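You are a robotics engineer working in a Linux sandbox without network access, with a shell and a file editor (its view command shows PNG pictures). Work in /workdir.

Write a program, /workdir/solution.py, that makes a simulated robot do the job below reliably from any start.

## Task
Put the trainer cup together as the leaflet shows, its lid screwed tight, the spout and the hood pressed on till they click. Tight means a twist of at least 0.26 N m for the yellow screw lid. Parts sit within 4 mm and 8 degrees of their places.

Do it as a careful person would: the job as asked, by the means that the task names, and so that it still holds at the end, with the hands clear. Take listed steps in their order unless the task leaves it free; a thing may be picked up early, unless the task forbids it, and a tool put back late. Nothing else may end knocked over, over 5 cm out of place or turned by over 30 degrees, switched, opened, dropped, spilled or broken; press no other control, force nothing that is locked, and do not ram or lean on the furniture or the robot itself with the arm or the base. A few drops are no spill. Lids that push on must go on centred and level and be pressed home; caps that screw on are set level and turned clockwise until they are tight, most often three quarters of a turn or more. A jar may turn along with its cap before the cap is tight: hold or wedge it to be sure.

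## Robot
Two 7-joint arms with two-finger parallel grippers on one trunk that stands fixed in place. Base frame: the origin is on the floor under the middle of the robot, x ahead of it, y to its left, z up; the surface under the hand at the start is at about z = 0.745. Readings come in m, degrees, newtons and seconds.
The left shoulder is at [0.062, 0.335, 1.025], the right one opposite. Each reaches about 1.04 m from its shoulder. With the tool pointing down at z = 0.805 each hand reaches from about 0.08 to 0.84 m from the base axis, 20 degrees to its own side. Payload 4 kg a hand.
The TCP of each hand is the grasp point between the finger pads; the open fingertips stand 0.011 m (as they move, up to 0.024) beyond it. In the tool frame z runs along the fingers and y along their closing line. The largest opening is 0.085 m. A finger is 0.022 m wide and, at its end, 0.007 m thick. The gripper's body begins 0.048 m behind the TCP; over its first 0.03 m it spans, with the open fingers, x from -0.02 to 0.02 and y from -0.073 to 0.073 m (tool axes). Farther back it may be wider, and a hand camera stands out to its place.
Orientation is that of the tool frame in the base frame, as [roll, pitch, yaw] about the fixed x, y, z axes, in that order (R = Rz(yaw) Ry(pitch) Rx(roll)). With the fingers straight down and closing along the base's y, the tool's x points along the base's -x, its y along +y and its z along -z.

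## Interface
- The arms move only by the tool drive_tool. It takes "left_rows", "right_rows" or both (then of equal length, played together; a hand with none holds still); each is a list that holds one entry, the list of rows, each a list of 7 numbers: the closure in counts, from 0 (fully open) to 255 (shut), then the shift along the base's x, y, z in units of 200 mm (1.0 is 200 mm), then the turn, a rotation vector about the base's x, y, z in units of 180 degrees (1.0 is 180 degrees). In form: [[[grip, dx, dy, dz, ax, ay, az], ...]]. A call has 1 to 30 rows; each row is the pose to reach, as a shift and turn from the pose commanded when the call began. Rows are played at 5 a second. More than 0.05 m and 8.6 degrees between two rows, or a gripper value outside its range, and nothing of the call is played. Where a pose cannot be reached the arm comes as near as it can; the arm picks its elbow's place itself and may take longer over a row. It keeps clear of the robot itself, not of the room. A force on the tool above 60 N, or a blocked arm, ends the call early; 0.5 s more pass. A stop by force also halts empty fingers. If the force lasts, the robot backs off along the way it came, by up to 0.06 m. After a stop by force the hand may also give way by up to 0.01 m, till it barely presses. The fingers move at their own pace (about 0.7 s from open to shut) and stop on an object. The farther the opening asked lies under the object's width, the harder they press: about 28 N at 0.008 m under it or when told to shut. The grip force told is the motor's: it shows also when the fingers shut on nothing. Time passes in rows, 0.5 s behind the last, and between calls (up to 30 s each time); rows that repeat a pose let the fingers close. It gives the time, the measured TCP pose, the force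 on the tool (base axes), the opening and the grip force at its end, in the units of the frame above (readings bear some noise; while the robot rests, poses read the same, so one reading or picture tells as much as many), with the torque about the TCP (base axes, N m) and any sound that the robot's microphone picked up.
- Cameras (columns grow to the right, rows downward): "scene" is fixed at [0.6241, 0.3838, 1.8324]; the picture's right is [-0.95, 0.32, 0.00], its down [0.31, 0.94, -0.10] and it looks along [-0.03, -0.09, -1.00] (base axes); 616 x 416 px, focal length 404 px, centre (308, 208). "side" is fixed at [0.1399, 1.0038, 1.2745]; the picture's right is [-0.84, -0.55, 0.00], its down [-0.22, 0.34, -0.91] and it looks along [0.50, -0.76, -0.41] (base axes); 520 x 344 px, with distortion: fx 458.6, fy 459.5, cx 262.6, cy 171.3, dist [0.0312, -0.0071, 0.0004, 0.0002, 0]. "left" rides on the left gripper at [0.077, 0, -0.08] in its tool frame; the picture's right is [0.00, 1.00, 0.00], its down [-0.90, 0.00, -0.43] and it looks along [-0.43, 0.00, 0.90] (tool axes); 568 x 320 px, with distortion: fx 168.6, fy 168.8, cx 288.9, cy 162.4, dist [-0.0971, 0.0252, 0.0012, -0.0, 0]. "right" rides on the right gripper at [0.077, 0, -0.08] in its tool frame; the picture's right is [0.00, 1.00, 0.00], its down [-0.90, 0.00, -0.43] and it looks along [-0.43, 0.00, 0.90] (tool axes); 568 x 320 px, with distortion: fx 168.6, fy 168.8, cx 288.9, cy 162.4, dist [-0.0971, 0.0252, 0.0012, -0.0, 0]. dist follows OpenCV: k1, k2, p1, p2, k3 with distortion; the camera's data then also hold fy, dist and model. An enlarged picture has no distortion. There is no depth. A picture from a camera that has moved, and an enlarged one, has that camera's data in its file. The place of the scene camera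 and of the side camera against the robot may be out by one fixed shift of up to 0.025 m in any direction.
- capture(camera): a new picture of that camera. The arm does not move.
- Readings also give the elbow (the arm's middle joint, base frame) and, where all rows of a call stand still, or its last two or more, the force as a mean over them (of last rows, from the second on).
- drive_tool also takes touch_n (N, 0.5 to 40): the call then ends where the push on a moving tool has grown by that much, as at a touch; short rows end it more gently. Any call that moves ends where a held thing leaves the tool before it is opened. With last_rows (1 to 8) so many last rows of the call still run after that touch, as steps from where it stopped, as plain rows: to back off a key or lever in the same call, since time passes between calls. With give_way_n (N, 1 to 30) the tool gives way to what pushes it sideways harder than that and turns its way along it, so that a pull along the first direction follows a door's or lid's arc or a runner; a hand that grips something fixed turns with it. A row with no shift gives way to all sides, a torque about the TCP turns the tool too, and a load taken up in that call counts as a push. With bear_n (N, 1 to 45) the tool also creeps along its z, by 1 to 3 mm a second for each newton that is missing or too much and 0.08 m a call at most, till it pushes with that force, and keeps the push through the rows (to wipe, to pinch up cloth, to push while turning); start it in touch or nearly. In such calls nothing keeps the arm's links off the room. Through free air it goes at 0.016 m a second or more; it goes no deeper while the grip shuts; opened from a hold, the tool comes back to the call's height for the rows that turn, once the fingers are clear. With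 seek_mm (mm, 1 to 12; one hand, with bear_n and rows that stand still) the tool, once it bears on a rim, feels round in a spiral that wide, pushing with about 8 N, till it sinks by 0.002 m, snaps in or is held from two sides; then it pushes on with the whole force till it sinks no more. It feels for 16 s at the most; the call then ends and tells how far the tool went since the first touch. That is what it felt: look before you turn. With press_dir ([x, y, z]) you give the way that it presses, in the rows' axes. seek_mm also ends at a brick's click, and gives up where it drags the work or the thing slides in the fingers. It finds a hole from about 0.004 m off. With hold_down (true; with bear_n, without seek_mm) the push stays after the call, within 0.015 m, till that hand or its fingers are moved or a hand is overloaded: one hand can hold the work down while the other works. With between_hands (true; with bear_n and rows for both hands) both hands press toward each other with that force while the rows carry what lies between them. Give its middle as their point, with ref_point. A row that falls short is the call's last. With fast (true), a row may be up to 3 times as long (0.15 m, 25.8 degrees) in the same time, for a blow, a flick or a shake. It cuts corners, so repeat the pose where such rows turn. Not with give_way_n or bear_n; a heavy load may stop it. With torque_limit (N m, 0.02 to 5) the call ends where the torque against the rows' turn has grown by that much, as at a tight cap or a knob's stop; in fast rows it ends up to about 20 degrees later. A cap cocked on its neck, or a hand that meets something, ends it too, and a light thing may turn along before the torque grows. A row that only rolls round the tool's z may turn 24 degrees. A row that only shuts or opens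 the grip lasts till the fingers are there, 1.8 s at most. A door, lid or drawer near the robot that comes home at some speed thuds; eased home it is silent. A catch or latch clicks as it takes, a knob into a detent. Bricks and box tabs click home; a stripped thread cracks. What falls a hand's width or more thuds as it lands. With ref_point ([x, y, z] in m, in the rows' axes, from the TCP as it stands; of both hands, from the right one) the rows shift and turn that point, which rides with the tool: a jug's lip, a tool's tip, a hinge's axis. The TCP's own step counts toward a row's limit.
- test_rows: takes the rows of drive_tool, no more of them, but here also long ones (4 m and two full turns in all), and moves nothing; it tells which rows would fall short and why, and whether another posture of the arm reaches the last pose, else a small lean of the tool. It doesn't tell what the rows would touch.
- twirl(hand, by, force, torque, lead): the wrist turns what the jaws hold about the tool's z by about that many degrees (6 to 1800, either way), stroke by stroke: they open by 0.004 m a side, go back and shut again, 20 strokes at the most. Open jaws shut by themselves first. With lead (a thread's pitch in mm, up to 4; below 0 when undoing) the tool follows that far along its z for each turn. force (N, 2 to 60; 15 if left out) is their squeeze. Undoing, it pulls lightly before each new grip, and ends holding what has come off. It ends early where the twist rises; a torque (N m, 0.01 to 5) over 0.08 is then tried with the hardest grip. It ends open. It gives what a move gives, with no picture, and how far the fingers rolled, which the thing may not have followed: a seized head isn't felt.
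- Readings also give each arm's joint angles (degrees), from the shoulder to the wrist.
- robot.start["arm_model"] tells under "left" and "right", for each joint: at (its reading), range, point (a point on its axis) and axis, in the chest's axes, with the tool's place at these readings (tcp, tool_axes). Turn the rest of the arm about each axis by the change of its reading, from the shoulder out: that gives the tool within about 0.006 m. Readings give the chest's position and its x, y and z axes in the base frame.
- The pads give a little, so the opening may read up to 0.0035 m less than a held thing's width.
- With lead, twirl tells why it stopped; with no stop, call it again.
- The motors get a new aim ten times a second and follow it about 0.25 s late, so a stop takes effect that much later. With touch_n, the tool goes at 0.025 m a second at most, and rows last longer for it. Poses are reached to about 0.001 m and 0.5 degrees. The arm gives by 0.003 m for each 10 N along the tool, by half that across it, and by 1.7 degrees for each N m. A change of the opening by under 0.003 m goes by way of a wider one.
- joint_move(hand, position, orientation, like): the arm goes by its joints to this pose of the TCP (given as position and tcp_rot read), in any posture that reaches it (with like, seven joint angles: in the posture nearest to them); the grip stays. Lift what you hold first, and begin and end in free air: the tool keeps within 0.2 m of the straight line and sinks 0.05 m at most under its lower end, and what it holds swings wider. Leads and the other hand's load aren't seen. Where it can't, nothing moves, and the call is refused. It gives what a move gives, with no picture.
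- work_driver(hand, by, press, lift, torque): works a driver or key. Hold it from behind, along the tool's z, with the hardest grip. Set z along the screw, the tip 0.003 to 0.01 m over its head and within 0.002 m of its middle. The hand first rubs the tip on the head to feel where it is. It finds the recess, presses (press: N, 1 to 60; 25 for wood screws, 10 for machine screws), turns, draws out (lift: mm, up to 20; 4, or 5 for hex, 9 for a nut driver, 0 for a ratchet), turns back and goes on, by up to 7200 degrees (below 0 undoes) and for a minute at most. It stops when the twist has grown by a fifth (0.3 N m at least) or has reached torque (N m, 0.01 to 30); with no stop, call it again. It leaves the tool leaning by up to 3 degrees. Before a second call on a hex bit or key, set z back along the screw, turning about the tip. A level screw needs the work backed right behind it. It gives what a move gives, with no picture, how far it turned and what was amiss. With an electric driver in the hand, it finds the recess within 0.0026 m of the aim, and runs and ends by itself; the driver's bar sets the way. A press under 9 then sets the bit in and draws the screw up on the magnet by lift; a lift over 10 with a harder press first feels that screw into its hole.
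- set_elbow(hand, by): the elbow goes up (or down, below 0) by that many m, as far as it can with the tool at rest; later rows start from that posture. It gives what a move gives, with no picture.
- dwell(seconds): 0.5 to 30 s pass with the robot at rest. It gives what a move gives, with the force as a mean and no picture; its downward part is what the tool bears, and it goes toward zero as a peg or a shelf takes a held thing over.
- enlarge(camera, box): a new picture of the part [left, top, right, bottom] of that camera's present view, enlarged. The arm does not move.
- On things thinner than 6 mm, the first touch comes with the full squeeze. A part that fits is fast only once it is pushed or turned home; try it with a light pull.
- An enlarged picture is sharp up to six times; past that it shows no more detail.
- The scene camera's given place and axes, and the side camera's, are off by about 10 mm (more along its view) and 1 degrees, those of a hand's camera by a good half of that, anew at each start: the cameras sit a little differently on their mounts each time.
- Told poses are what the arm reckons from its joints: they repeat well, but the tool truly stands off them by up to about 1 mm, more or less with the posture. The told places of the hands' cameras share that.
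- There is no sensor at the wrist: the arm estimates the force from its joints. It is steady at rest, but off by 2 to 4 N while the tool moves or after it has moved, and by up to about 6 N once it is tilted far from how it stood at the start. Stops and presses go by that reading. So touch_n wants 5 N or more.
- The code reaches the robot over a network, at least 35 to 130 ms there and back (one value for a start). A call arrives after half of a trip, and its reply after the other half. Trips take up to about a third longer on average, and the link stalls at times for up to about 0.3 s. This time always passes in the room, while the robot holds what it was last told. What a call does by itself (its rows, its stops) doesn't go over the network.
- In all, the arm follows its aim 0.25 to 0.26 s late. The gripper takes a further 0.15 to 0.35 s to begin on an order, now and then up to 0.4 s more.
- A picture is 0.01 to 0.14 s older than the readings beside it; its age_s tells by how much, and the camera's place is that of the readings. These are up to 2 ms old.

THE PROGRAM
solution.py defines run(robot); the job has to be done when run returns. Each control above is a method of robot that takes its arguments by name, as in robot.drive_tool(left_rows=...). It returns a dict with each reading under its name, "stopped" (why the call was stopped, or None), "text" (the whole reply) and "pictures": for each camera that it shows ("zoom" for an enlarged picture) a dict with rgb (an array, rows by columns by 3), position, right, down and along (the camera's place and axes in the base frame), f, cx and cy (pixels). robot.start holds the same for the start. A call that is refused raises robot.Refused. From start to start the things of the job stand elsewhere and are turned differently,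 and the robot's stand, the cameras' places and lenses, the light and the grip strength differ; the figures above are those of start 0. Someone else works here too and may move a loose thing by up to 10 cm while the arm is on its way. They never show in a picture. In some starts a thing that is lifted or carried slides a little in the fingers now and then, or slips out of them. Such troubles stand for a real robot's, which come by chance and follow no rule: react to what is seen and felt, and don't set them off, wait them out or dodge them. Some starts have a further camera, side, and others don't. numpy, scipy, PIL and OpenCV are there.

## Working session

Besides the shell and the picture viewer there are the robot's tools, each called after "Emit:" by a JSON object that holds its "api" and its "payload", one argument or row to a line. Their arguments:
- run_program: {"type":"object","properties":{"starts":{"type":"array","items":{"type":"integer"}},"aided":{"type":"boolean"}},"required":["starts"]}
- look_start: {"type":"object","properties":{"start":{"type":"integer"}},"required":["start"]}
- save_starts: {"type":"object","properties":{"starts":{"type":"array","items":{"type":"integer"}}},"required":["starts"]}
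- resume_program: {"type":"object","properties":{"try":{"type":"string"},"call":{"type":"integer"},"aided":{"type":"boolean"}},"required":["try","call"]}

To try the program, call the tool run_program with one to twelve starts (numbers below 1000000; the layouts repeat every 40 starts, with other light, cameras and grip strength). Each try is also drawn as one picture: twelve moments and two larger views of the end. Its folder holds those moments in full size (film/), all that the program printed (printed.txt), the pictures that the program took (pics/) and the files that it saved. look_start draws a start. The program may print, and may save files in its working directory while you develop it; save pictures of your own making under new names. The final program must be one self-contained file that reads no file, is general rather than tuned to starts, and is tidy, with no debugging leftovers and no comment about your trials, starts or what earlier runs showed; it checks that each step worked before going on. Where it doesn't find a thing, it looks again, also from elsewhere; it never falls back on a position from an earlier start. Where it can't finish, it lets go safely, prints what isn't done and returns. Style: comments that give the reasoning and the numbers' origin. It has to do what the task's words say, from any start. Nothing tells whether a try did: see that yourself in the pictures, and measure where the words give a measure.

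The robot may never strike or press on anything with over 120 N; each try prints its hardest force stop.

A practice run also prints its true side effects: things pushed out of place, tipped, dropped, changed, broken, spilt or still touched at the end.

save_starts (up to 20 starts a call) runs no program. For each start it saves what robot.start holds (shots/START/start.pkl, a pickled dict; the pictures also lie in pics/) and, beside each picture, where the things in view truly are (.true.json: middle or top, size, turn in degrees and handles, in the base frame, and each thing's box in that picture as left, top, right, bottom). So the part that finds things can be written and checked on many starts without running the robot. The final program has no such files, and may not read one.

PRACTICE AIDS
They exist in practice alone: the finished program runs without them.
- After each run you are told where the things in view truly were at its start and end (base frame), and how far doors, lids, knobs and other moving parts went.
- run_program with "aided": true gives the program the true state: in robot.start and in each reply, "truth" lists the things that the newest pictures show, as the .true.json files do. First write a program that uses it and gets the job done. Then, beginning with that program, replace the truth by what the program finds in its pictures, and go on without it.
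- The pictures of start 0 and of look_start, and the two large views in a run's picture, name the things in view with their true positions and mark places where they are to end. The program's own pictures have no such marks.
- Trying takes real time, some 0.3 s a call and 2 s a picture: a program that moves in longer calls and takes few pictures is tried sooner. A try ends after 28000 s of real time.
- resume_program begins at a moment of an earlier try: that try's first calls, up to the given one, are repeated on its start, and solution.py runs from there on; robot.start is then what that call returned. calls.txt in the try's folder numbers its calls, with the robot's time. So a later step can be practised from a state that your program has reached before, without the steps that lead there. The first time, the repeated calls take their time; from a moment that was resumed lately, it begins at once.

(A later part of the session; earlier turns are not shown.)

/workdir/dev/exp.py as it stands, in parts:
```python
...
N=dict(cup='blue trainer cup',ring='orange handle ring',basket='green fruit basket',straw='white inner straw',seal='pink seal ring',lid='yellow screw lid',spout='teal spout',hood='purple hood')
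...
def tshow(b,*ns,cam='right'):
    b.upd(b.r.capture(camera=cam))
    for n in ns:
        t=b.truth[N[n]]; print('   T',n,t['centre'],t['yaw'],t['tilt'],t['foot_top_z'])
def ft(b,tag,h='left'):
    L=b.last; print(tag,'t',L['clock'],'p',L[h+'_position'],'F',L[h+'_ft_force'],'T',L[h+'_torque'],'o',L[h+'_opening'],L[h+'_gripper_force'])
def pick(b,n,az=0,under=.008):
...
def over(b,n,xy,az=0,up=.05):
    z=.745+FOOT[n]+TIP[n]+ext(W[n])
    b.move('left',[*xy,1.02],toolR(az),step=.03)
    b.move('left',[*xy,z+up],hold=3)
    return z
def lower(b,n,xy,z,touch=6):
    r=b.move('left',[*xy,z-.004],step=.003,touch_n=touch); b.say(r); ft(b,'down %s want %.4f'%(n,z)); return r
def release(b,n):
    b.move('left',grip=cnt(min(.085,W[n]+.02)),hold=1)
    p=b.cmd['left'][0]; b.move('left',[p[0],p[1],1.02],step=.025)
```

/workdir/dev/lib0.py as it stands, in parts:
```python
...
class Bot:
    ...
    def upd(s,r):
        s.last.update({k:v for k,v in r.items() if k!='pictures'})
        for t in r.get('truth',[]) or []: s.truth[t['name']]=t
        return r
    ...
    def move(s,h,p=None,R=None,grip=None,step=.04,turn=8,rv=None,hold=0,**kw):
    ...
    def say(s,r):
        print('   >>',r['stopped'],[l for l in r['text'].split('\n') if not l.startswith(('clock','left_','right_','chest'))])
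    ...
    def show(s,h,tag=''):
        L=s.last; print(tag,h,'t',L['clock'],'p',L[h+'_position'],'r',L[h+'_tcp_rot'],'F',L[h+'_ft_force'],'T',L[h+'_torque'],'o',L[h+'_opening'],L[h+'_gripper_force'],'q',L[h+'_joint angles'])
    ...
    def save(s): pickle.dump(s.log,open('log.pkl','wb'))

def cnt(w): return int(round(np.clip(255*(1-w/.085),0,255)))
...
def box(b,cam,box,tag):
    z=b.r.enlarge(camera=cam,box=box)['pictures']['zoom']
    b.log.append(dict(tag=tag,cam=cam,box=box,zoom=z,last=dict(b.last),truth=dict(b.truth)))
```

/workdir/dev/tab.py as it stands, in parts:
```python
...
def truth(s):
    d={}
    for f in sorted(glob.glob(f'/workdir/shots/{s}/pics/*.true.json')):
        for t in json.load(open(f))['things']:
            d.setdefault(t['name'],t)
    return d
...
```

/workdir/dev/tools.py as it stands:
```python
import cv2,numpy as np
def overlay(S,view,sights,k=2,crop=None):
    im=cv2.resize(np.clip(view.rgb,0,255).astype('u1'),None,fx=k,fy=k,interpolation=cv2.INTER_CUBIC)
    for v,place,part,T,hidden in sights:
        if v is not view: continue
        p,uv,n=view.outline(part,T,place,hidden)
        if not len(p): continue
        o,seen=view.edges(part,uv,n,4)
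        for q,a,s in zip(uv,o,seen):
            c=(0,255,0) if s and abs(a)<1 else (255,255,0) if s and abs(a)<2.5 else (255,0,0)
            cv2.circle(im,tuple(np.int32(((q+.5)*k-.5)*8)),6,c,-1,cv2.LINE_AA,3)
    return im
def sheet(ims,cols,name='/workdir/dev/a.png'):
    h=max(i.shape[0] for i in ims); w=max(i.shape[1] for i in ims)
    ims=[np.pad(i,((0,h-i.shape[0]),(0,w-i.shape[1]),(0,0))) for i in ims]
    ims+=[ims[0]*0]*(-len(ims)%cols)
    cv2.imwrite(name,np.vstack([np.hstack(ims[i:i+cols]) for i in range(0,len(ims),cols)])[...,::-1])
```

Emit:
{"api": "resume_program", "payload": {
  "try": "011_start1",
  "call": 137,
  "aided": true
}}

```text
start 1: the program ran to its end; ended at 259 s after 26 calls; force stops 0; side effects: trainer is still touched; trainer lid is still touched; picture: runs/012_start1/film.png
truly, at the start (base frame, m): blue trainer cup middle [0.5, 0.177, 0.799], turned 129.0 degrees; orange handle ring middle [0.449, 0.526, 0.775], turned 132.0 degrees; green fruit basket middle [0.431, 0.314, 0.777], turned -128.0 degrees; white inner straw middle [0.579, 0.424, 0.813], turned 77.0 degrees; pink seal ring middle [0.43, 0.0, 0.753], turned 15.0 degrees; yellow screw lid middle [0.553, -0.116, 0.767], turned 50.0 degrees; teal spout middle [0.417, 0.15, 0.763], turned 75.0 degrees; purple hood middle [0.606, -0.03, 0.772], turned 90.0 degrees; white tray middle [0.561, 0.015, 0.751], turned -90.0 degrees; cream tray middle [0.545, 0.478, 0.764], turned -103.0 degrees
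truly, at the end (base frame, m): blue trainer cup middle [0.32, 0.171, 0.799], turned -2.0 degrees; orange handle ring middle [0.32, 0.172, 0.809], turned 177.0 degrees; white inner straw middle [0.321, 0.171, 0.818], turned 74.0 degrees; yellow screw lid middle [0.32, 0.171, 0.862], turned -111.0 degrees; teal spout middle [0.417, 0.15, 0.763], turned 75.0 degrees; purple hood middle [0.606, -0.03, 0.772], turned 90.0 degrees; white tray middle [0.561, 0.015, 0.751], turned -90.0 degrees; cream tray middle [0.545, 0.478, 0.764], turned -103.0 degrees
shut t 226.0 p [0.3195, 0.1714, 0.872] F [0.3, 0.0, 0.6] T [0.1, 0.14, -0.06] o 0.0582 34.3
0 z 0.8718 yaw 82.0 F 5.5 T -0.12 TR -0.01
1 z 0.8717 yaw 70.1 F 6.4 T -0.03 TR -0.13
2 z 0.8718 yaw 58.1 F 4.9 T 0.07 TR -0.1
3 z 0.8716 yaw 46.3 F 4.4 T -0.05 TR -0.03
4 z 0.8715 yaw 34.3 F 7.5 T -0.03 TR -0.02
5 z 0.8714 yaw 22.0 F 4.4 T 0.0 TR 0.12
6 z 0.8713 yaw 10.2 F 3.8 T -0.08 TR -0.07
7 z 0.871 yaw -1.7 F 7.5 T -0.08 TR -0.11
8 z 0.8709 yaw -14.1 F 6.6 T -0.01 TR 0.22
9 z 0.8708 yaw -26.0 F 5.5 T -0.04 TR -0.07
10 z 0.8706 yaw -38.0 F 4.1 T -0.1 TR -0.33
11 z 0.8706 yaw -49.9 F 6.4 T 0.01 TR -0.28
12 z 0.8704 yaw -61.8 F 6.6 T 0.04 TR -0.29
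13 z 0.8703 yaw -73.8 F 4.5 T -0.07 TR -0.01
14 z 0.8702 yaw -85.9 F 4.8 T -0.02 TR -0.04
15 z 0.8701 yaw -97.8 F 5.6 T -0.03 TR 0.04
16 z 0.87 yaw -109.9 F 6.4 T -0.09 TR -0.02
STOP stopped in row 5 (left hand): the torque grew by the amount asked; the commanded pose is now the measured one
17 z 0.8701 yaw -120.3 F -0.3 T 0.11 TR -0.28
   >> stopped in row 5 (left hand): the torque grew by the amount asked; the commanded pose is now the measured one ["left joints allow a turn about the tool's z of: [170.0, -350.0]", 'stopped in row 5 (left hand): the torque grew by the amount asked; the commanded pose is now the measured one']
dwell t 255.9 p [0.3201, 0.1701, 0.87] F [-0.4, -0.3, 0.4] T [-0.15, 0.3, -0.46] o 0.0579 35.2
dwell t 257.5 p [0.3201, 0.1701, 0.87] F [0.1, -0.9, -0.7] T [0.18, 0.01, 0.05] o 0.0579 35.2
dwell t 259.1 p [0.3201, 0.17, 0.87] F [-0.6, 0.1, 0.4] T [-0.46, 0.39, -0.51] o 0.0579 34.4
   T cup [0.32, 0.171, 0.799] -2.0 0 [0.745, 0.853]
   T ring [0.32, 0.172, 0.809] 177.0 0 [0.781, 0.837]
   T lid [0.32, 0.171, 0.862] -111.0 0 [0.84, 0.884]
```

```bash
cd /workdir; tail -8 runs/012_start1/calls.txt; cat > solution.py <<'E'
import sys; sys.path.insert(0,'/workdir/dev')
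from exp import *
def rd(b,tag,n=6):
    T=[];R=[];Y=[]
    for i in range(n):
        b.upd(b.r.dwell(seconds=.5)); L=b.last; T.append(L['left_torque'][2]); R.append(L['right_torque'][2]); Y.append(L['left_tcp_rot'][2])
    c=Ro.from_matrix(b.cmd['left'][1]).as_euler('xyz',degrees=True)[2]
    print(tag,'cmd %.1f yaw %.1f T %.2f sd %.2f TR %.2f sd %.2f'%(c,np.mean(Y),np.mean(T),np.std(T),np.mean(R),np.std(R)))
def run(robot):
    b=Bot(robot); b.grip['left']=cnt(.045); b.grip['right']=cnt(.045)
    rd(b,'start')
    for i in range(9):
        r=b.move('left',rv=[0,0,-1.5],hold=1); rd(b,'cw%d'%i)
        if 'sound' in r['text'] or 'crack' in r['text']: b.say(r)
    tshow(b,'cup','ring','lid')
    for i in range(8):
        r=b.move('left',rv=[0,0,1.5],hold=1); rd(b,'ccw%d'%i)
    tshow(b,'cup','ring','lid')
E
```

```text
156 249.7 s drive_tool
157 251.3 s drive_tool
158 252.9 s drive_tool
159 254.3 s drive_tool
160 255.9 s dwell
161 257.5 s dwell
162 259.1 s dwell
163 259.1 s capture
```

Emit:
{"api": "resume_program", "payload": {
  "try": "012_start1",
  "call": 157,
  "aided": true
}}

```text
start 1: the program ran to its end; ended at 385 s after 127 calls; force stops 0; side effects: trainer is still touched; trainer lid is still touched; picture: runs/013_start1/film.png
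truly, at the start (base frame, m): blue trainer cup middle [0.5, 0.177, 0.799], turned 129.0 degrees; orange handle ring middle [0.449, 0.526, 0.775], turned 132.0 degrees; green fruit basket middle [0.431, 0.314, 0.777], turned -128.0 degrees; white inner straw middle [0.579, 0.424, 0.813], turned 77.0 degrees; pink seal ring middle [0.43, 0.0, 0.753], turned 15.0 degrees; yellow screw lid middle [0.553, -0.116, 0.767], turned 50.0 degrees; teal spout middle [0.417, 0.15, 0.763], turned 75.0 degrees; purple hood middle [0.606, -0.03, 0.772], turned 90.0 degrees; white tray middle [0.561, 0.015, 0.751], turned -90.0 degrees; cream tray middle [0.545, 0.478, 0.764], turned -103.0 degrees
truly, at the end (base frame, m): blue trainer cup middle [0.32, 0.171, 0.799], turned -1.0 degrees; orange handle ring middle [0.319, 0.172, 0.809], turned 178.0 degrees; white inner straw middle [0.32, 0.171, 0.817], turned 75.0 degrees; yellow screw lid middle [0.32, 0.171, 0.862], turned -89.0 degrees; teal spout middle [0.417, 0.15, 0.763], turned 75.0 degrees; purple hood middle [0.606, -0.03, 0.772], turned 90.0 degrees; white tray middle [0.561, 0.015, 0.751], turned -90.0 degrees; cream tray middle [0.545, 0.478, 0.764], turned -103.0 degrees
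start cmd -97.8 yaw -97.9 T -0.12 sd 0.07 TR -0.05 sd 0.07
cw0 cmd -99.3 yaw -99.4 T -0.07 sd 0.03 TR -0.19 sd 0.08
cw1 cmd -100.8 yaw -100.8 T 0.01 sd 0.06 TR 0.05 sd 0.11
cw2 cmd -102.3 yaw -102.2 T -0.05 sd 0.05 TR 0.02 sd 0.12
cw3 cmd -103.8 yaw -103.8 T -0.01 sd 0.05 TR -0.03 sd 0.10
cw4 cmd -105.3 yaw -105.4 T -0.07 sd 0.04 TR 0.03 sd 0.11
cw5 cmd -106.8 yaw -106.8 T -0.06 sd 0.08 TR -0.18 sd 0.05
cw6 cmd -108.3 yaw -108.3 T -0.11 sd 0.09 TR -0.15 sd 0.10
cw7 cmd -109.8 yaw -109.7 T -0.14 sd 0.08 TR -0.36 sd 0.11
cw8 cmd -111.3 yaw -111.3 T -0.08 sd 0.10 TR -0.15 sd 0.11
   T cup [0.32, 0.171, 0.799] -1.0 0 [0.745, 0.853]
   T ring [0.319, 0.172, 0.809] 178.0 0 [0.781, 0.837]
   T lid [0.32, 0.171, 0.862] -102.0 0 [0.84, 0.884]
ccw0 cmd -109.8 yaw -109.8 T -0.02 sd 0.09 TR 0.08 sd 0.10
ccw1 cmd -108.3 yaw -108.3 T -0.03 sd 0.07 TR -0.02 sd 0.03
ccw2 cmd -106.8 yaw -107.2 T -0.09 sd 0.06 TR -0.06 sd 0.07
ccw3 cmd -105.3 yaw -105.5 T 0.01 sd 0.03 TR -0.30 sd 0.06
ccw4 cmd -103.8 yaw -103.7 T -0.11 sd 0.05 TR -0.07 sd 0.17
ccw5 cmd -102.3 yaw -102.4 T 0.08 sd 0.08 TR -0.05 sd 0.09
ccw6 cmd -100.8 yaw -101.2 T -0.06 sd 0.05 TR -0.02 sd 0.10
ccw7 cmd -99.3 yaw -99.4 T 0.02 sd 0.06 TR -0.06 sd 0.18
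   T cup [0.32, 0.171, 0.799] -1.0 0 [0.745, 0.853]
   T ring [0.319, 0.172, 0.809] 178.0 0 [0.781, 0.837]
   T lid [0.32, 0.171, 0.862] -90.0 0 [0.84, 0.884]
```

```bash
cd /workdir; sed -i "s/for i in range(8):/for i in range(6):/" solution.py
```

```text
(no output)
```

Emit:
{"api": "resume_program", "payload": {
  "try": "012_start1",
  "call": 159,
  "aided": true
}}

```text
start 1: the program ran to its end; ended at 373 s after 113 calls; force stops 0; side effects: trainer is still touched; trainer lid is still touched; picture: runs/014_start1/film.png
truly, at the start (base frame, m): blue trainer cup middle [0.5, 0.177, 0.799], turned 129.0 degrees; orange handle ring middle [0.449, 0.526, 0.775], turned 132.0 degrees; green fruit basket middle [0.431, 0.314, 0.777], turned -128.0 degrees; white inner straw middle [0.579, 0.424, 0.813], turned 77.0 degrees; pink seal ring middle [0.43, 0.0, 0.753], turned 15.0 degrees; yellow screw lid middle [0.553, -0.116, 0.767], turned 50.0 degrees; teal spout middle [0.417, 0.15, 0.763], turned 75.0 degrees; purple hood middle [0.606, -0.03, 0.772], turned 90.0 degrees; white tray middle [0.561, 0.015, 0.751], turned -90.0 degrees; cream tray middle [0.545, 0.478, 0.764], turned -103.0 degrees
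truly, at the end (base frame, m): blue trainer cup middle [0.32, 0.171, 0.799], turned -7.0 degrees; orange handle ring middle [0.32, 0.171, 0.809], turned 171.0 degrees; white inner straw middle [0.321, 0.17, 0.818], turned 69.0 degrees; yellow screw lid middle [0.321, 0.171, 0.862], turned -115.0 degrees; teal spout middle [0.417, 0.15, 0.763], turned 75.0 degrees; purple hood middle [0.606, -0.03, 0.772], turned 90.0 degrees; white tray middle [0.561, 0.015, 0.751], turned -90.0 degrees; cream tray middle [0.545, 0.478, 0.764], turned -103.0 degrees
start cmd -120.3 yaw -120.4 T -0.12 sd 0.20 TR -0.10 sd 0.15
cw0 cmd -121.8 yaw -121.2 T 0.19 sd 0.11 TR -0.30 sd 0.15
cw1 cmd -123.3 yaw -122.4 T 0.58 sd 0.10 TR -0.46 sd 0.12
cw2 cmd -124.8 yaw -123.9 T 0.31 sd 0.18 TR -0.33 sd 0.15
cw3 cmd -126.3 yaw -125.5 T 0.45 sd 0.15 TR -0.65 sd 0.17
cw4 cmd -127.8 yaw -126.8 T 0.31 sd 0.14 TR -0.39 sd 0.11
cw5 cmd -129.3 yaw -128.3 T 0.42 sd 0.18 TR -0.59 sd 0.19
cw6 cmd -130.8 yaw -129.6 T 0.39 sd 0.15 TR -0.67 sd 0.18
cw7 cmd -132.3 yaw -131.4 T 0.44 sd 0.12 TR -0.90 sd 0.17
cw8 cmd -133.8 yaw -132.8 T 0.36 sd 0.08 TR -0.38 sd 0.09
   T cup [0.321, 0.171, 0.799] -8.0 0 [0.745, 0.853]
   T ring [0.32, 0.171, 0.809] 170.0 0 [0.781, 0.837]
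   T lid [0.321, 0.171, 0.862] -123.0 0 [0.84, 0.884]
ccw0 cmd -132.3 yaw -132.4 T -0.03 sd 0.04 TR -0.13 sd 0.07
ccw1 cmd -130.8 yaw -131.4 T -0.65 sd 0.13 TR 0.54 sd 0.14
ccw2 cmd -129.3 yaw -129.9 T -0.40 sd 0.12 TR 0.14 sd 0.16
ccw3 cmd -127.8 yaw -128.3 T -0.50 sd 0.18 TR 0.36 sd 0.14
ccw4 cmd -126.3 yaw -126.5 T -0.12 sd 0.10 TR -0.18 sd 0.08
ccw5 cmd -124.8 yaw -125.0 T 0.02 sd 0.07 TR 0.03 sd 0.10
   T cup [0.32, 0.171, 0.799] -7.0 0 [0.745, 0.853]
   T ring [0.32, 0.171, 0.809] 171.0 0 [0.781, 0.838]
   T lid [0.321, 0.171, 0.862] -115.0 0 [0.84, 0.884]
```

```bash
cd /workdir
grep -h "held\|o 0" runs/006_start0/printed.txt | cut -c1-200 | head -5; cat > solution.py <<'E'
def run(robot):
    row=[[[255,0,0,0,0,0,0]]*2]
    r=robot.drive_tool(left_rows=row,right_rows=row)
    print('G',r['left_gripper_force'],r['right_gripper_force'])
E
```

```text
 right t 9.3 p [0.3998, -0.0502, 0.95] r [56.7, -89.9, -146.8] F [-2.8, 0.7, -0.4] T [0.12, 0.28, -0.19] o 0.0853 0.1 q [-51.7, 102.9, -82.3, 124.1, 17.7, 16.8, 87.2]
blue trainer cup left t 34.4 p [0.5806, 0.2612, 0.8617] r [180.0, 0.0, -8.1] F [-0.7, 1.8, -1.1] T [-0.16, -0.02, 0.1] o 0.0484 27.6 q [13.8, 39.4, 10.7, 85.6, -8.1, 55.7, 7.3]
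 left t 37.5 p [0.5305, 0.2608, 0.9796] r [-179.9, 0.1, -8.2] F [-0.2, 2.9, -0.4] T [-0.36, 0.08, 0.06] o 0.0484 27.9 q [15.7, 25.8, 11.3, 85.9, -5.2, 68.9, 4.6]
green fruit basket left t 64.0 p [0.6918, 0.6277, 0.8161] r [-179.9, -0.1, 25.0] F [0.3, 1.6, -0.3] T [-0.14, 0.03, 0.11] o 0.0472 18.9 q [-20.5, 67.8, 19.3, 33.9, -18.0, 79.9, 6.2]
 left t 66.5 p [0.6415, 0.6277, 0.9793] r [-179.9, -0.1, 25.0] F [-0.9, 0.2, -0.2] T [0.03, 0.02, 0.06] o 0.0472 19.5 q [-21.3, 53.9, 21.7, 34.4, -17.3, 93.5, 8.4]
```

Emit:
{"api": "run_program", "payload": {
  "starts": [0,2,3,4,5,6,7,8],
  "aided": true
}}

```text
start 0: the program ran to its end; ended at 2 s after 1 calls; force stops 0; side effects: none; picture: runs/015_start0/film.png
truly, at the start (base frame, m): blue trainer cup middle [0.581, 0.261, 0.799], turned -79.0 degrees; orange handle ring middle [0.518, 0.459, 0.775], turned -159.0 degrees; green fruit basket middle [0.692, 0.628, 0.777], turned 35.0 degrees; white inner straw middle [0.701, 0.46, 0.813], turned 96.0 degrees; pink seal ring middle [0.739, 0.307, 0.751], turned -123.0 degrees; yellow screw lid middle [0.568, -0.068, 0.767], turned -116.0 degrees; teal spout middle [0.545, 0.191, 0.763], turned -129.0 degrees; purple hood middle [0.76, -0.07, 0.768], turned -130.0 degrees; white tray middle [0.661, 0.065, 0.751], turned -90.0 degrees; cream tray middle [0.652, 0.5, 0.764], turned -84.0 degrees
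truly, at the end (base frame, m): blue trainer cup middle [0.581, 0.261, 0.799], turned -79.0 degrees; orange handle ring middle [0.518, 0.459, 0.775], turned -159.0 degrees; green fruit basket middle [0.692, 0.628, 0.777], turned 35.0 degrees; white inner straw middle [0.701, 0.46, 0.813], turned 96.0 degrees; pink seal ring middle [0.739, 0.307, 0.751], turned -123.0 degrees; yellow screw lid middle [0.568, -0.068, 0.767], turned -116.0 degrees; teal spout middle [0.545, 0.191, 0.763], turned -129.0 degrees; purple hood middle [0.76, -0.07, 0.768], turned -130.0 degrees; white tray middle [0.661, 0.065, 0.751], turned -90.0 degrees; cream tray middle [0.652, 0.5, 0.764], turned -84.0 degrees
G 21.7 22.6

start 2: the program ran to its end; ended at 2 s after 1 calls; force stops 0; side effects: none; picture: runs/015_start2/film.png
truly, at the start (base frame, m): blue trainer cup middle [0.562, 0.276, 0.799], turned -11.0 degrees; orange handle ring middle [0.504, 0.573, 0.775], turned 115.0 degrees; green fruit basket middle [0.714, 0.681, 0.777], turned 154.0 degrees; white inner straw middle [0.656, 0.5, 0.813], turned 90.0 degrees; pink seal ring middle [0.67, 0.331, 0.751], turned -55.0 degrees; yellow screw lid middle [0.519, 0.375, 0.767], turned -75.0 degrees; teal spout middle [0.606, -0.02, 0.763], turned -133.0 degrees; purple hood middle [0.552, 0.054, 0.772], turned 65.0 degrees; cream tray middle [0.611, 0.545, 0.764], turned -90.0 degrees; white tray middle [0.611, 0.115, 0.751], turned -90.0 degrees
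truly, at the end (base frame, m): blue trainer cup middle [0.562, 0.276, 0.799], turned -11.0 degrees; orange handle ring middle [0.504, 0.573, 0.775], turned 115.0 degrees; green fruit basket middle [0.714, 0.681, 0.777], turned 154.0 degrees; white inner straw middle [0.656, 0.5, 0.813], turned 90.0 degrees; pink seal ring middle [0.67, 0.331, 0.751], turned -55.0 degrees; yellow screw lid middle [0.519, 0.375, 0.767], turned -75.0 degrees; teal spout middle [0.606, -0.02, 0.763], turned -133.0 degrees; purple hood middle [0.552, 0.054, 0.772], turned 65.0 degrees; cream tray middle [0.611, 0.545, 0.764], turned -90.0 degrees; white tray middle [0.611, 0.115, 0.751], turned -90.0 degrees
G 35.6 33.6

start 3: the program ran to its end; ended at 2 s after 1 calls; force stops 0; side effects: none; picture: runs/015_start3/film.png
truly, at the start (base frame, m): blue trainer cup middle [0.512, 0.22, 0.799], turned -103.0 degrees; orange handle ring middle [0.463, 0.343, 0.773], turned 134.0 degrees; green fruit basket middle [0.554, 0.499, 0.78], turned 91.0 degrees; white inner straw middle [0.603, 0.401, 0.813], turned 102.0 degrees; pink seal ring middle [0.649, -0.113, 0.751], turned -162.0 degrees; yellow screw lid middle [0.546, -0.126, 0.767], turned 97.0 degrees; teal spout middle [0.415, 0.088, 0.763], turned 142.0 degrees; purple hood middle [0.626, 0.078, 0.772], turned -122.0 degrees; cream tray middle [0.55, 0.436, 0.764], turned -78.0 degrees; white tray middle [0.561, 0.015, 0.751], turned -78.0 degrees; trainer cup leaflet middle [0.794, 0.23, 0.878], turned -90.0 degrees
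truly, at the end (base frame, m): blue trainer cup middle [0.512, 0.22, 0.799], turned -103.0 degrees; orange handle ring middle [0.463, 0.343, 0.773], turned 134.0 degrees; green fruit basket middle [0.554, 0.499, 0.78], turned 91.0 degrees; white inner straw middle [0.603, 0.401, 0.813], turned 102.0 degrees; pink seal ring middle [0.649, -0.113, 0.751], turned -162.0 degrees; yellow screw lid middle [0.546, -0.126, 0.767], turned 97.0 degrees; teal spout middle [0.415, 0.088, 0.763], turned 142.0 degrees; purple hood middle [0.626, 0.078, 0.772], turned -122.0 degrees; cream tray middle [0.55, 0.436, 0.764], turned -78.0 degrees; white tray middle [0.561, 0.015, 0.751], turned -78.0 degrees; trainer cup leaflet middle [0.794, 0.23, 0.878], turned -90.0 degrees
G 22.0 32.2

start 4: the program ran to its end; ended at 2 s after 1 calls; force stops 0; side effects: none; picture: runs/015_start4/film.png
truly, at the start (base frame, m): blue trainer cup middle [0.653, 0.221, 0.799], turned -85.0 degrees; orange handle ring middle [0.59, 0.349, 0.773], turned 115.0 degrees; green fruit basket middle [0.596, 0.545, 0.78], turned -116.0 degrees; white inner straw middle [0.741, 0.446, 0.813], turned 100.0 degrees; pink seal ring middle [0.694, 0.301, 0.751], turned -46.0 degrees; yellow screw lid middle [0.686, -0.078, 0.767], turned -28.0 degrees; teal spout middle [0.783, 0.146, 0.767], turned 171.0 degrees; purple hood middle [0.567, 0.169, 0.768], turned 141.0 degrees; cream tray middle [0.69, 0.483, 0.764], turned -80.0 degrees
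truly, at the end (base frame, m): blue trainer cup middle [0.653, 0.221, 0.799], turned -85.0 degrees; orange handle ring middle [0.59, 0.349, 0.773], turned 115.0 degrees; green fruit basket middle [0.596, 0.545, 0.78], turned -116.0 degrees; white inner straw middle [0.741, 0.446, 0.813], turned 100.0 degrees; pink seal ring middle [0.694, 0.301, 0.751], turned -46.0 degrees; yellow screw lid middle [0.686, -0.078, 0.767], turned -28.0 degrees; teal spout middle [0.783, 0.146, 0.767], turned 171.0 degrees; purple hood middle [0.567, 0.169, 0.768], turned 141.0 degrees; cream tray middle [0.69, 0.483, 0.764], turned -80.0 degrees
G 17.4 22.9

start 5: the program ran to its end; ended at 2 s after 1 calls; force stops 0; side effects: none; picture: runs/015_start5/film.png
truly, at the start (base frame, m): blue trainer cup middle [0.563, 0.352, 0.799], turned -139.0 degrees; orange handle ring middle [0.438, 0.329, 0.773], turned -23.0 degrees; green fruit basket middle [0.597, 0.697, 0.78], turned 118.0 degrees; white inner straw middle [0.563, 0.583, 0.813], turned 84.0 degrees; pink seal ring middle [0.415, 0.215, 0.751], turned 131.0 degrees; yellow screw lid middle [0.591, 0.024, 0.767], turned 56.0 degrees; teal spout middle [0.552, 0.224, 0.767], turned 71.0 degrees; purple hood middle [0.705, 0.107, 0.768], turned 69.0 degrees; cream tray middle [0.523, 0.633, 0.764], turned -96.0 degrees; white tray middle [0.561, 0.165, 0.751], turned -90.0 degrees; trainer cup leaflet middle [0.797, 0.372, 0.878], turned -91.0 degrees
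truly, at the end (base frame, m): blue trainer cup middle [0.563, 0.352, 0.799], turned -139.0 degrees; orange handle ring middle [0.438, 0.329, 0.773], turned -23.0 degrees; green fruit basket middle [0.597, 0.697, 0.78], turned 118.0 degrees; white inner straw middle [0.563, 0.583, 0.813], turned 84.0 degrees; pink seal ring middle [0.415, 0.215, 0.751], turned 131.0 degrees; yellow screw lid middle [0.591, 0.024, 0.767], turned 56.0 degrees; teal spout middle [0.552, 0.224, 0.767], turned 71.0 degrees; purple hood middle [0.705, 0.107, 0.768], turned 69.0 degrees; cream tray middle [0.523, 0.633, 0.764], turned -96.0 degrees; white tray middle [0.561, 0.165, 0.751], turned -90.0 degrees; trainer cup leaflet middle [0.797, 0.372, 0.878], turned -91.0 degrees
G 25.6 17.4

start 6: the program ran to its end; ended at 2 s after 1 calls; force stops 0; side effects: none; picture: runs/015_start6/film.png
truly, at the start (base frame, m): blue trainer cup middle [0.667, 0.35, 0.799], turned 70.0 degrees; orange handle ring middle [0.566, 0.545, 0.777], turned 107.0 degrees; green fruit basket middle [0.749, 0.682, 0.777], turned 72.0 degrees; white inner straw middle [0.685, 0.493, 0.813], turned 90.0 degrees; pink seal ring middle [0.747, 0.301, 0.751], turned 90.0 degrees; yellow screw lid middle [0.55, 0.359, 0.767], turned -6.0 degrees; teal spout middle [0.636, -0.024, 0.763], turned -104.0 degrees; purple hood middle [0.513, 0.157, 0.768], turned -104.0 degrees; cream tray middle [0.64, 0.538, 0.764], turned -90.0 degrees; white tray middle [0.661, 0.115, 0.751], turned -90.0 degrees
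truly, at the end (base frame, m): blue trainer cup middle [0.667, 0.35, 0.799], turned 70.0 degrees; orange handle ring middle [0.566, 0.545, 0.777], turned 107.0 degrees; green fruit basket middle [0.749, 0.682, 0.777], turned 72.0 degrees; white inner straw middle [0.685, 0.493, 0.813], turned 90.0 degrees; pink seal ring middle [0.747, 0.301, 0.751], turned 90.0 degrees; yellow screw lid middle [0.55, 0.359, 0.767], turned -6.0 degrees; teal spout middle [0.636, -0.024, 0.763], turned -104.0 degrees; purple hood middle [0.513, 0.157, 0.768], turned -104.0 degrees; cream tray middle [0.64, 0.538, 0.764], turned -90.0 degrees; white tray middle [0.661, 0.115, 0.751], turned -90.0 degrees
G 22.7 22.3

start 7: the program ran to its end; ended at 2 s after 1 calls; force stops 0; side effects: none; picture: runs/015_start7/film.png
truly, at the start (base frame, m): blue trainer cup middle [0.708, 0.278, 0.799], turned 135.0 degrees; orange handle ring middle [0.509, 0.48, 0.773], turned 74.0 degrees; green fruit basket middle [0.613, 0.44, 0.78], turned 145.0 degrees; white inner straw middle [0.686, 0.396, 0.813], turned 85.0 degrees; pink seal ring middle [0.604, -0.102, 0.754], turned 66.0 degrees; yellow screw lid middle [0.609, 0.162, 0.767], turned 177.0 degrees; teal spout middle [0.605, 0.064, 0.767], turned -107.0 degrees; purple hood middle [0.71, 0.165, 0.768], turned 82.0 degrees; cream tray middle [0.646, 0.445, 0.764], turned -95.0 degrees
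truly, at the end (base frame, m): blue trainer cup middle [0.708, 0.278, 0.799], turned 135.0 degrees; orange handle ring middle [0.509, 0.48, 0.773], turned 74.0 degrees; green fruit basket middle [0.613, 0.44, 0.78], turned 145.0 degrees; white inner straw middle [0.686, 0.396, 0.813], turned 85.0 degrees; pink seal ring middle [0.604, -0.102, 0.754], turned 66.0 degrees; yellow screw lid middle [0.609, 0.162, 0.767], turned 177.0 degrees; teal spout middle [0.605, 0.064, 0.767], turned -107.0 degrees; purple hood middle [0.71, 0.165, 0.768], turned 82.0 degrees; cream tray middle [0.646, 0.445, 0.764], turned -95.0 degrees
G 23.8 33.8

start 8: the program ran to its end; ended at 2 s after 1 calls; force stops 0; side effects: none; picture: runs/015_start8/film.png
truly, at the start (base frame, m): blue trainer cup middle [0.716, 0.364, 0.799], turned -122.0 degrees; orange handle ring middle [0.507, 0.442, 0.775], turned -158.0 degrees; green fruit basket middle [0.645, 0.664, 0.777], turned -91.0 degrees; white inner straw middle [0.69, 0.488, 0.813], turned 84.0 degrees; pink seal ring middle [0.712, 0.151, 0.755], turned 163.0 degrees; yellow screw lid middle [0.497, 0.291, 0.767], turned 6.0 degrees; teal spout middle [0.691, 0.273, 0.763], turned 133.0 degrees; purple hood middle [0.759, -0.029, 0.768], turned 55.0 degrees; white tray middle [0.657, 0.126, 0.751], turned -93.0 degrees
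truly, at the end (base frame, m): blue trainer cup middle [0.716, 0.364, 0.799], turned -122.0 degrees; orange handle ring middle [0.507, 0.442, 0.775], turned -158.0 degrees; green fruit basket middle [0.645, 0.664, 0.777], turned -91.0 degrees; white inner straw middle [0.69, 0.488, 0.813], turned 84.0 degrees; pink seal ring middle [0.712, 0.151, 0.755], turned 163.0 degrees; yellow screw lid middle [0.497, 0.291, 0.767], turned 6.0 degrees; teal spout middle [0.691, 0.273, 0.763], turned 133.0 degrees; purple hood middle [0.759, -0.029, 0.768], turned 55.0 degrees; white tray middle [0.657, 0.126, 0.751], turned -93.0 degrees
G 21.9 15.7
```

```bash
cd /workdir; ls -l --time-style=full-iso runs/0{09,10,11,12,13,14}_start1/{solution.py,film.png} runs/015_start8/film.png | awk '{print $7,$9}'; cat > solution.py <<'E'
import sys,time; sys.path.insert(0,'/workdir/dev')
from exp import *
def rd(b,tag,n=5):
    T=[];R=[];Y=[]
    for i in range(n):
        b.upd(b.r.dwell(seconds=.5)); L=b.last; T.append(L['left_torque'][2]); R.append(L['right_torque'][2]); Y.append(L['left_tcp_rot'][2])
    c=Ro.from_matrix(b.cmd['left'][1]).as_euler('xyz',degrees=True)[2]
    print(tag,'cmd %.1f yaw %.1f T %.2f sd %.2f TR %.2f sd %.2f'%(c,np.mean(Y),np.mean(T),np.std(T),np.mean(R),np.std(R)),L['left_position'],L['left_gripper_force'],L['right_gripper_force'])
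def yaw(b):
    b.upd(b.r.capture(camera='right')); c,l,r=(b.truth[N[n]]['yaw'] for n in ('cup','lid','ring')); print('    cup',c,'lid-cup',l-c,'ring-cup',r-c)
def run(robot):
    t0=time.time()
    b=Bot(robot); b.grip['left']=255; b.grip['right']=255
    b.move('right',hold=1); b.move('left',hold=1); rd(b,'start'); yaw(b)
    for i in range(3):
        r=b.move('left',rv=[0,0,-5],turn=2); print(r['left_torque'],r['right_torque']); rd(b,'cw%d'%i); yaw(b)
    for i in range(3):
        r=b.move('left',rv=[0,0,-5],turn=2,bear_n=15); print(r['left_torque'],r['right_torque']); rd(b,'cw bear%d'%i); yaw(b)
    r=b.upd(robot.twirl(hand='left',by=30,force=40,torque=.8,lead=4)); b.say(r); b.show('left'); yaw(b)
    print('real',time.time()-t0)
E
```

```text
00:00:00.000000000 runs/009_start1/film.png
10:20:06.815292040 runs/009_start1/solution.py
00:00:00.000000000 runs/010_start1/film.png
10:25:16.719408828 runs/010_start1/solution.py
00:00:00.000000000 runs/011_start1/film.png
10:32:07.766490847 runs/011_start1/solution.py
00:00:00.000000000 runs/012_start1/film.png
10:44:06.185383796 runs/012_start1/solution.py
00:00:00.000000000 runs/013_start1/film.png
11:29:30.044653382 runs/013_start1/solution.py
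00:00:00.000000000 runs/014_start1/film.png
11:46:12.851766160 runs/014_start1/solution.py
00:00:00.000000000 runs/015_start8/film.png
```

Emit:
{"api": "resume_program", "payload": {
  "try": "012_start1",
  "call": 159,
  "aided": true
}}

```text
start 1: the program ran to its end; ended at 314 s after 52 calls; force stops 0; side effects: trainer is still touched; picture: runs/016_start1/film.png
truly, at the start (base frame, m): blue trainer cup middle [0.5, 0.177, 0.799], turned 129.0 degrees; orange handle ring middle [0.449, 0.526, 0.775], turned 132.0 degrees; green fruit basket middle [0.431, 0.314, 0.777], turned -128.0 degrees; white inner straw middle [0.579, 0.424, 0.813], turned 77.0 degrees; pink seal ring middle [0.43, 0.0, 0.753], turned 15.0 degrees; yellow screw lid middle [0.553, -0.116, 0.767], turned 50.0 degrees; teal spout middle [0.417, 0.15, 0.763], turned 75.0 degrees; purple hood middle [0.606, -0.03, 0.772], turned 90.0 degrees; white tray middle [0.561, 0.015, 0.751], turned -90.0 degrees; cream tray middle [0.545, 0.478, 0.764], turned -103.0 degrees
truly, at the end (base frame, m): blue trainer cup middle [0.32, 0.171, 0.799], turned -14.0 degrees; orange handle ring middle [0.32, 0.172, 0.809], turned 165.0 degrees; white inner straw middle [0.321, 0.171, 0.818], turned 61.0 degrees; yellow screw lid middle [0.32, 0.171, 0.862], turned -128.0 degrees; teal spout middle [0.417, 0.15, 0.763], turned 75.0 degrees; purple hood middle [0.606, -0.03, 0.772], turned 90.0 degrees; white tray middle [0.561, 0.015, 0.751], turned -90.0 degrees; cream tray middle [0.545, 0.478, 0.764], turned -103.0 degrees
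start cmd -120.3 yaw -120.4 T 0.05 sd 0.10 TR -0.28 sd 0.06 [0.3201, 0.1701, 0.87] 34.6 34.4
    cup -2.0 lid-cup -109.0 ring-cup 179.0
[-0.03, 0.14, 0.75] [0.78, -0.04, -0.87]
cw0 cmd -125.3 yaw -124.0 T 0.37 sd 0.20 TR -0.47 sd 0.28 [0.3201, 0.1698, 0.87] 34.8 34.7
    cup -4.0 lid-cup -110.0 ring-cup 179.0
[0.06, 0.1, 0.65] [0.75, 0.08, -0.49]
cw1 cmd -130.3 yaw -129.4 T 0.59 sd 0.06 TR -0.42 sd 0.08 [0.3202, 0.1697, 0.87] 35.3 35.5
    cup -8.0 lid-cup -112.0 ring-cup 178.0
[0.19, 0.0, 0.6] [0.8, 0.27, -0.41]
cw2 cmd -135.3 yaw -134.3 T 0.24 sd 0.07 TR -0.28 sd 0.08 [0.32, 0.1705, 0.87] 34.9 34.7
    cup -12.0 lid-cup -112.0 ring-cup 179.0
[-0.23, 0.33, 0.77] [0.91, -0.06, -1.05]
cw bear0 cmd -138.5 yaw -139.1 T 0.39 sd 0.13 TR -0.54 sd 0.21 [0.3212, 0.1702, 0.8693] 34.7 34.7
    cup -13.0 lid-cup -113.0 ring-cup 179.0
[0.1, 0.24, 0.92] [0.63, 0.16, -1.13]
cw bear1 cmd -143.2 yaw -143.8 T 0.57 sd 0.19 TR -0.77 sd 0.27 [0.3208, 0.17, 0.8685] 34.5 34.8
    cup -14.0 lid-cup -114.0 ring-cup 179.0
[0.1, 0.29, 0.67] [0.74, -0.05, -1.02]
cw bear2 cmd -148.4 yaw -149.1 T 0.42 sd 0.06 TR -0.73 sd 0.13 [0.3204, 0.1697, 0.8668] 35.1 34.3
    cup -14.0 lid-cup -114.0 ring-cup 179.0
   >> the twist at the wrist rose to the torque asked for ['fingers rolled: 1.0', 'strokes: 2', 'stopped: the twist at the wrist rose to the torque asked for']
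 left t 314.3 p [0.3199, 0.1702, 0.8674] r [179.9, -0.5, -163.3] F [-0.4, -0.4, 0.7] T [0.13, 0.1, -0.09] o 0.0733 0.1 q [2.1, 20.5, -36.2, 125.8, 18.5, 39.2, 112.1]
    cup -14.0 lid-cup -114.0 ring-cup 179.0
real 207.98244190216064
```

```bash
cd /workdir
cat > solution.py <<'E'
import sys,time; sys.path.insert(0,'/workdir/dev')
from exp import *
def run(robot):
    t0=time.time()
    b=Bot(robot); b.grip['left']=255; b.grip['right']=255
    r=b.move('left',rv=[0,0,-8],turn=2,bear_n=8); print(r['left_torque'],r['right_torque'])
    b.move('left',grip=cnt(.075)); p=b.cmd['left'][0]; b.move('left',[p[0],p[1],1.0])
    b.move('right',grip=cnt(.068)); p,R=b.cmd['right']; b.move('right',p+[0,-.1,.02]); tshow(b,'cup','lid')
    xy=np.array(b.truth[N['cup']]['centre'][:2])
    for n,up in (('spout',.02),('hood',.04)):
        pick(b,n,0); z=over(b,n,xy,0,up=up); tshow(b,'lid',n)
        d=np.array(b.truth[N['lid']]['centre'][:2])-b.truth[N[n]]['centre'][:2]; q=xy+d
        b.move('left',[*q,b.cmd['left'][0][2]],hold=2)
        box(b,'right',[200,0,370,130],n+' over'); box(b,'left',[170,100,410,290],n+' over')
        lower(b,n,q,z); tshow(b,'cup',n)
        for f in (10,20,30):
            r=b.move('left',hold=5,bear_n=f); b.say(r); ft(b,'bear %d'%f); tshow(b,n)
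            if 'click' in r['text']: print(r['text'], r.keys()); break
        release(b,n); tshow(b,'cup',n); box(b,'right',[200,0,370,130],n+' on')
    b.save()
    print('real',time.time()-t0)
E
```

```text
(no output)
```

Emit:
{"api": "resume_program", "payload": {
  "try": "012_start1",
  "call": 159,
  "aided": true
}}

```text
start 1: the program ran to its end; ended at 325 s after 58 calls; force stops 0; side effects: none; picture: runs/017_start1/film.png
truly, at the start (base frame, m): blue trainer cup middle [0.5, 0.177, 0.799], turned 129.0 degrees; orange handle ring middle [0.449, 0.526, 0.775], turned 132.0 degrees; green fruit basket middle [0.431, 0.314, 0.777], turned -128.0 degrees; white inner straw middle [0.579, 0.424, 0.813], turned 77.0 degrees; pink seal ring middle [0.43, 0.0, 0.753], turned 15.0 degrees; yellow screw lid middle [0.553, -0.116, 0.767], turned 50.0 degrees; teal spout middle [0.417, 0.15, 0.763], turned 75.0 degrees; purple hood middle [0.606, -0.03, 0.772], turned 90.0 degrees; white tray middle [0.561, 0.015, 0.751], turned -90.0 degrees; cream tray middle [0.545, 0.478, 0.764], turned -103.0 degrees
truly, at the end (base frame, m): blue trainer cup middle [0.322, 0.17, 0.799], turned -5.0 degrees; orange handle ring middle [0.322, 0.17, 0.809], turned 174.0 degrees; yellow screw lid middle [0.322, 0.17, 0.862], turned -115.0 degrees; teal spout middle [0.322, 0.17, 0.891], turned 74.0 degrees; purple hood middle [0.322, 0.17, 0.895], turned 90.0 degrees; white tray middle [0.561, 0.015, 0.751], turned -90.0 degrees
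0.6, 1.2, 8.7] T [0.02, 0.23, -0.03] o 0.0282 34.1
   T spout [0.321, 0.171, 0.891] 74.0 0 [0.873, 0.909]
   >> None ["left joints allow a turn about the tool's z of: [290.0, -230.0]"]
bear 20 t 285.6 p [0.3193, 0.1707, 0.9011] F [-1.4, 3.1, 20.1] T [0.16, 0.38, 0.0] o 0.0282 34.2
   T spout [0.321, 0.171, 0.891] 74.0 0 [0.873, 0.909]
   >> None ["left joints allow a turn about the tool's z of: [290.0, -230.0]"]
bear 30 t 287.5 p [0.3197, 0.171, 0.901] F [-3.2, 2.7, 29.7] T [0.29, 0.39, 0.09] o 0.0282 33.9
   T spout [0.321, 0.171, 0.891] 74.0 0 [0.873, 0.909]
   T cup [0.321, 0.171, 0.799] -5.0 0 [0.745, 0.853]
   T spout [0.321, 0.171, 0.891] 74.0 0 [0.873, 0.909]
held hood t 303.0 p [0.6051, -0.0294, 0.7701] F [0.0, -0.2, 0.6] T [0.1, 0.07, -0.11] o 0.0541 34.3
   T lid [0.321, 0.171, 0.862] -115.0 0 [0.84, 0.884]
   T hood [0.319, 0.172, 0.935] 90.0 0 [0.911, 0.958]
STOP stopped in row 15 (left hand): the force on the tool changed by as much as was asked; the commanded pose now lies on the row's line, as far along as the tool got
   >> stopped in row 15 (left hand): the force on the tool changed by as much as was asked; the commanded pose now lies on the row's line, as far along as the tool got ["left joints allow a turn about the tool's z of: [290.0, -230.0]", 'heard: snap', "stopped in row 15 (left hand): the force on the tool changed by as much as was asked; the commanded pose now lies on the row's line, as far along as the tool got"]
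down hood want 0.9038 t 315.4 p [0.3212, 0.1701, 0.8928] F [-0.5, -0.3, 0.1] T [0.14, 0.19, -0.01] o 0.0541 33.6
   T cup [0.321, 0.17, 0.799] -5.0 0 [0.745, 0.853]
   T hood [0.322, 0.17, 0.895] 90.0 0 [0.872, 0.919]
   >> None ["left joints allow a turn about the tool's z of: [290.0, -230.0]"]
bear 10 t 317.3 p [0.3216, 0.1698, 0.8926] F [-2.2, 0.8, 9.8] T [0.14, 0.28, -0.02] o 0.0541 34.0
   T hood [0.322, 0.17, 0.895] 90.0 0 [0.872, 0.918]
   >> None ["left joints allow a turn about the tool's z of: [290.0, -230.0]"]
bear 20 t 319.1 p [0.3218, 0.1695, 0.8922] F [-1.7, 0.0, 15.1] T [0.03, 0.11, 0.0] o 0.0541 34.2
   T hood [0.322, 0.17, 0.895] 90.0 0 [0.872, 0.919]
   >> None ["left joints allow a turn about the tool's z of: [290.0, -230.0]"]
bear 30 t 321.0 p [0.3221, 0.1692, 0.892] F [-4.6, 2.4, 29.4] T [0.07, 0.14, 0.0] o 0.0541 33.9
   T hood [0.323, 0.17, 0.895] 90.0 0 [0.872, 0.919]
   T cup [0.322, 0.17, 0.799] -5.0 0 [0.745, 0.853]
   T hood [0.322, 0.17, 0.895] 90.0 0 [0.872, 0.918]
real 136.04306149482727
```

```bash
cd /workdir; grep -v "^STOP\|^left_\|^right_\|^chest" runs/017_start1/printed.txt | cut -c1-260 | head -40
```

```text
[-0.06, 0.21, 0.75] [0.93, 0.01, -0.84]
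   T cup [0.32, 0.171, 0.799] -5.0 0 [0.745, 0.853]
   T lid [0.32, 0.171, 0.862] -115.0 0 [0.84, 0.884]
held spout t 272.4 p [0.4155, 0.1502, 0.7733] F [-0.2, 0.0, 1.9] T [0.06, 0.0, 0.04] o 0.0282 34.4
   T lid [0.32, 0.171, 0.862] -115.0 0 [0.84, 0.884]
   T spout [0.32, 0.171, 0.909] 74.0 0 [0.891, 0.927]
   >> stopped in row 9 (left hand): the force on the tool changed by as much as was asked; the commanded pose now lies on the row's line, as far along as the tool got ["left joints allow a turn about the tool's z of: [290.0, -150.0]", "stopped in row 9 (left h
down spout want 0.9024 t 281.9 p [0.3188, 0.1712, 0.9015] F [0.8, 1.0, 2.0] T [-0.06, 0.33, 0.03] o 0.0282 34.0
   T cup [0.32, 0.171, 0.799] -5.0 0 [0.745, 0.853]
   T spout [0.32, 0.172, 0.891] 74.0 0 [0.873, 0.909]
   >> None ["left joints allow a turn about the tool's z of: [290.0, -150.0]"]
bear 10 t 283.8 p [0.3192, 0.171, 0.9013] F [-0.6, 1.2, 8.7] T [0.02, 0.23, -0.03] o 0.0282 34.1
   T spout [0.321, 0.171, 0.891] 74.0 0 [0.873, 0.909]
   >> None ["left joints allow a turn about the tool's z of: [290.0, -230.0]"]
bear 20 t 285.6 p [0.3193, 0.1707, 0.9011] F [-1.4, 3.1, 20.1] T [0.16, 0.38, 0.0] o 0.0282 34.2
   T spout [0.321, 0.171, 0.891] 74.0 0 [0.873, 0.909]
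   >> None ["left joints allow a turn about the tool's z of: [290.0, -230.0]"]
bear 30 t 287.5 p [0.3197, 0.171, 0.901] F [-3.2, 2.7, 29.7] T [0.29, 0.39, 0.09] o 0.0282 33.9
   T spout [0.321, 0.171, 0.891] 74.0 0 [0.873, 0.909]
   T cup [0.321, 0.171, 0.799] -5.0 0 [0.745, 0.853]
   T spout [0.321, 0.171, 0.891] 74.0 0 [0.873, 0.909]
held hood t 303.0 p [0.6051, -0.0294, 0.7701] F [0.0, -0.2, 0.6] T [0.1, 0.07, -0.11] o 0.0541 34.3
   T lid [0.321, 0.171, 0.862] -115.0 0 [0.84, 0.884]
   T hood [0.319, 0.172, 0.935] 90.0 0 [0.911, 0.958]
   >> stopped in row 15 (left hand): the force on the tool changed by as much as was asked; the commanded pose now lies on the row's line, as far along as the tool got ["left joints allow a turn about the tool's z of: [290.0, -230.0]", 'heard: snap', "stopped 
down hood want 0.9038 t 315.4 p [0.3212, 0.1701, 0.8928] F [-0.5, -0.3, 0.1] T [0.14, 0.19, -0.01] o 0.0541 33.6
   T cup [0.321, 0.17, 0.799] -5.0 0 [0.745, 0.853]
   T hood [0.322, 0.17, 0.895] 90.0 0 [0.872, 0.919]
   >> None ["left joints allow a turn about the tool's z of: [290.0, -230.0]"]
bear 10 t 317.3 p [0.3216, 0.1698, 0.8926] F [-2.2, 0.8, 9.8] T [0.14, 0.28, -0.02] o 0.0541 34.0
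   T hood [0.322, 0.17, 0.895] 90.0 0 [0.872, 0.918]
   >> None ["left joints allow a turn about the tool's z of: [290.0, -230.0]"]
bear 20 t 319.1 p [0.3218, 0.1695, 0.8922] F [-1.7, 0.0, 15.1] T [0.03, 0.11, 0.0] o 0.0541 34.2
   T hood [0.322, 0.17, 0.895] 90.0 0 [0.872, 0.919]
   >> None ["left joints allow a turn about the tool's z of: [290.0, -230.0]"]
bear 30 t 321.0 p [0.3221, 0.1692, 0.892] F [-4.6, 2.4, 29.4] T [0.07, 0.14, 0.0] o 0.0541 33.9
   T hood [0.323, 0.17, 0.895] 90.0 0 [0.872, 0.919]
   T cup [0.322, 0.17, 0.799] -5.0 0 [0.745, 0.853]
   T hood [0.322, 0.17, 0.895] 90.0 0 [0.872, 0.918]
real 136.04306149482727
```

```bash
cd /workdir; grep -o "heard[^,]*" runs/017_start1/printed.txt; grep -n heard runs/017_start1/printed.txt | cut -c1-10;  python3 - <<'E'
import pickle,sys
sys.path.insert(0,'dev')
from tools import sheet
L=pickle.load(open('runs/017_start1/log.pkl','rb'))
sheet([e['zoom']['rgb'] for e in L],3)
print(L[0]['last'].keys())
E
```

```text
heard: snap'
27:   >> s
dict_keys(['stopped', 'text', 'clock', 'left_position', 'left_tcp_rot', 'left_ft_force', 'left_mean force', 'left_torque', 'left_opening', 'left_gripper_force', 'left_joint angles', 'left_elbow', 'right_position', 'right_tcp_rot', 'right_ft_force', 'right_mean force', 'right_torque', 'right_opening', 'right_gripper_force', 'right_joint angles', 'right_elbow', "left joints allow a turn about the tool's z of", 'chest position', 'chest axes', 'stopped in row 5 (left hand)', 'truth', 'pictures', 'arm_model', "right joints allow a turn about the tool's z of", 'taken'])
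```

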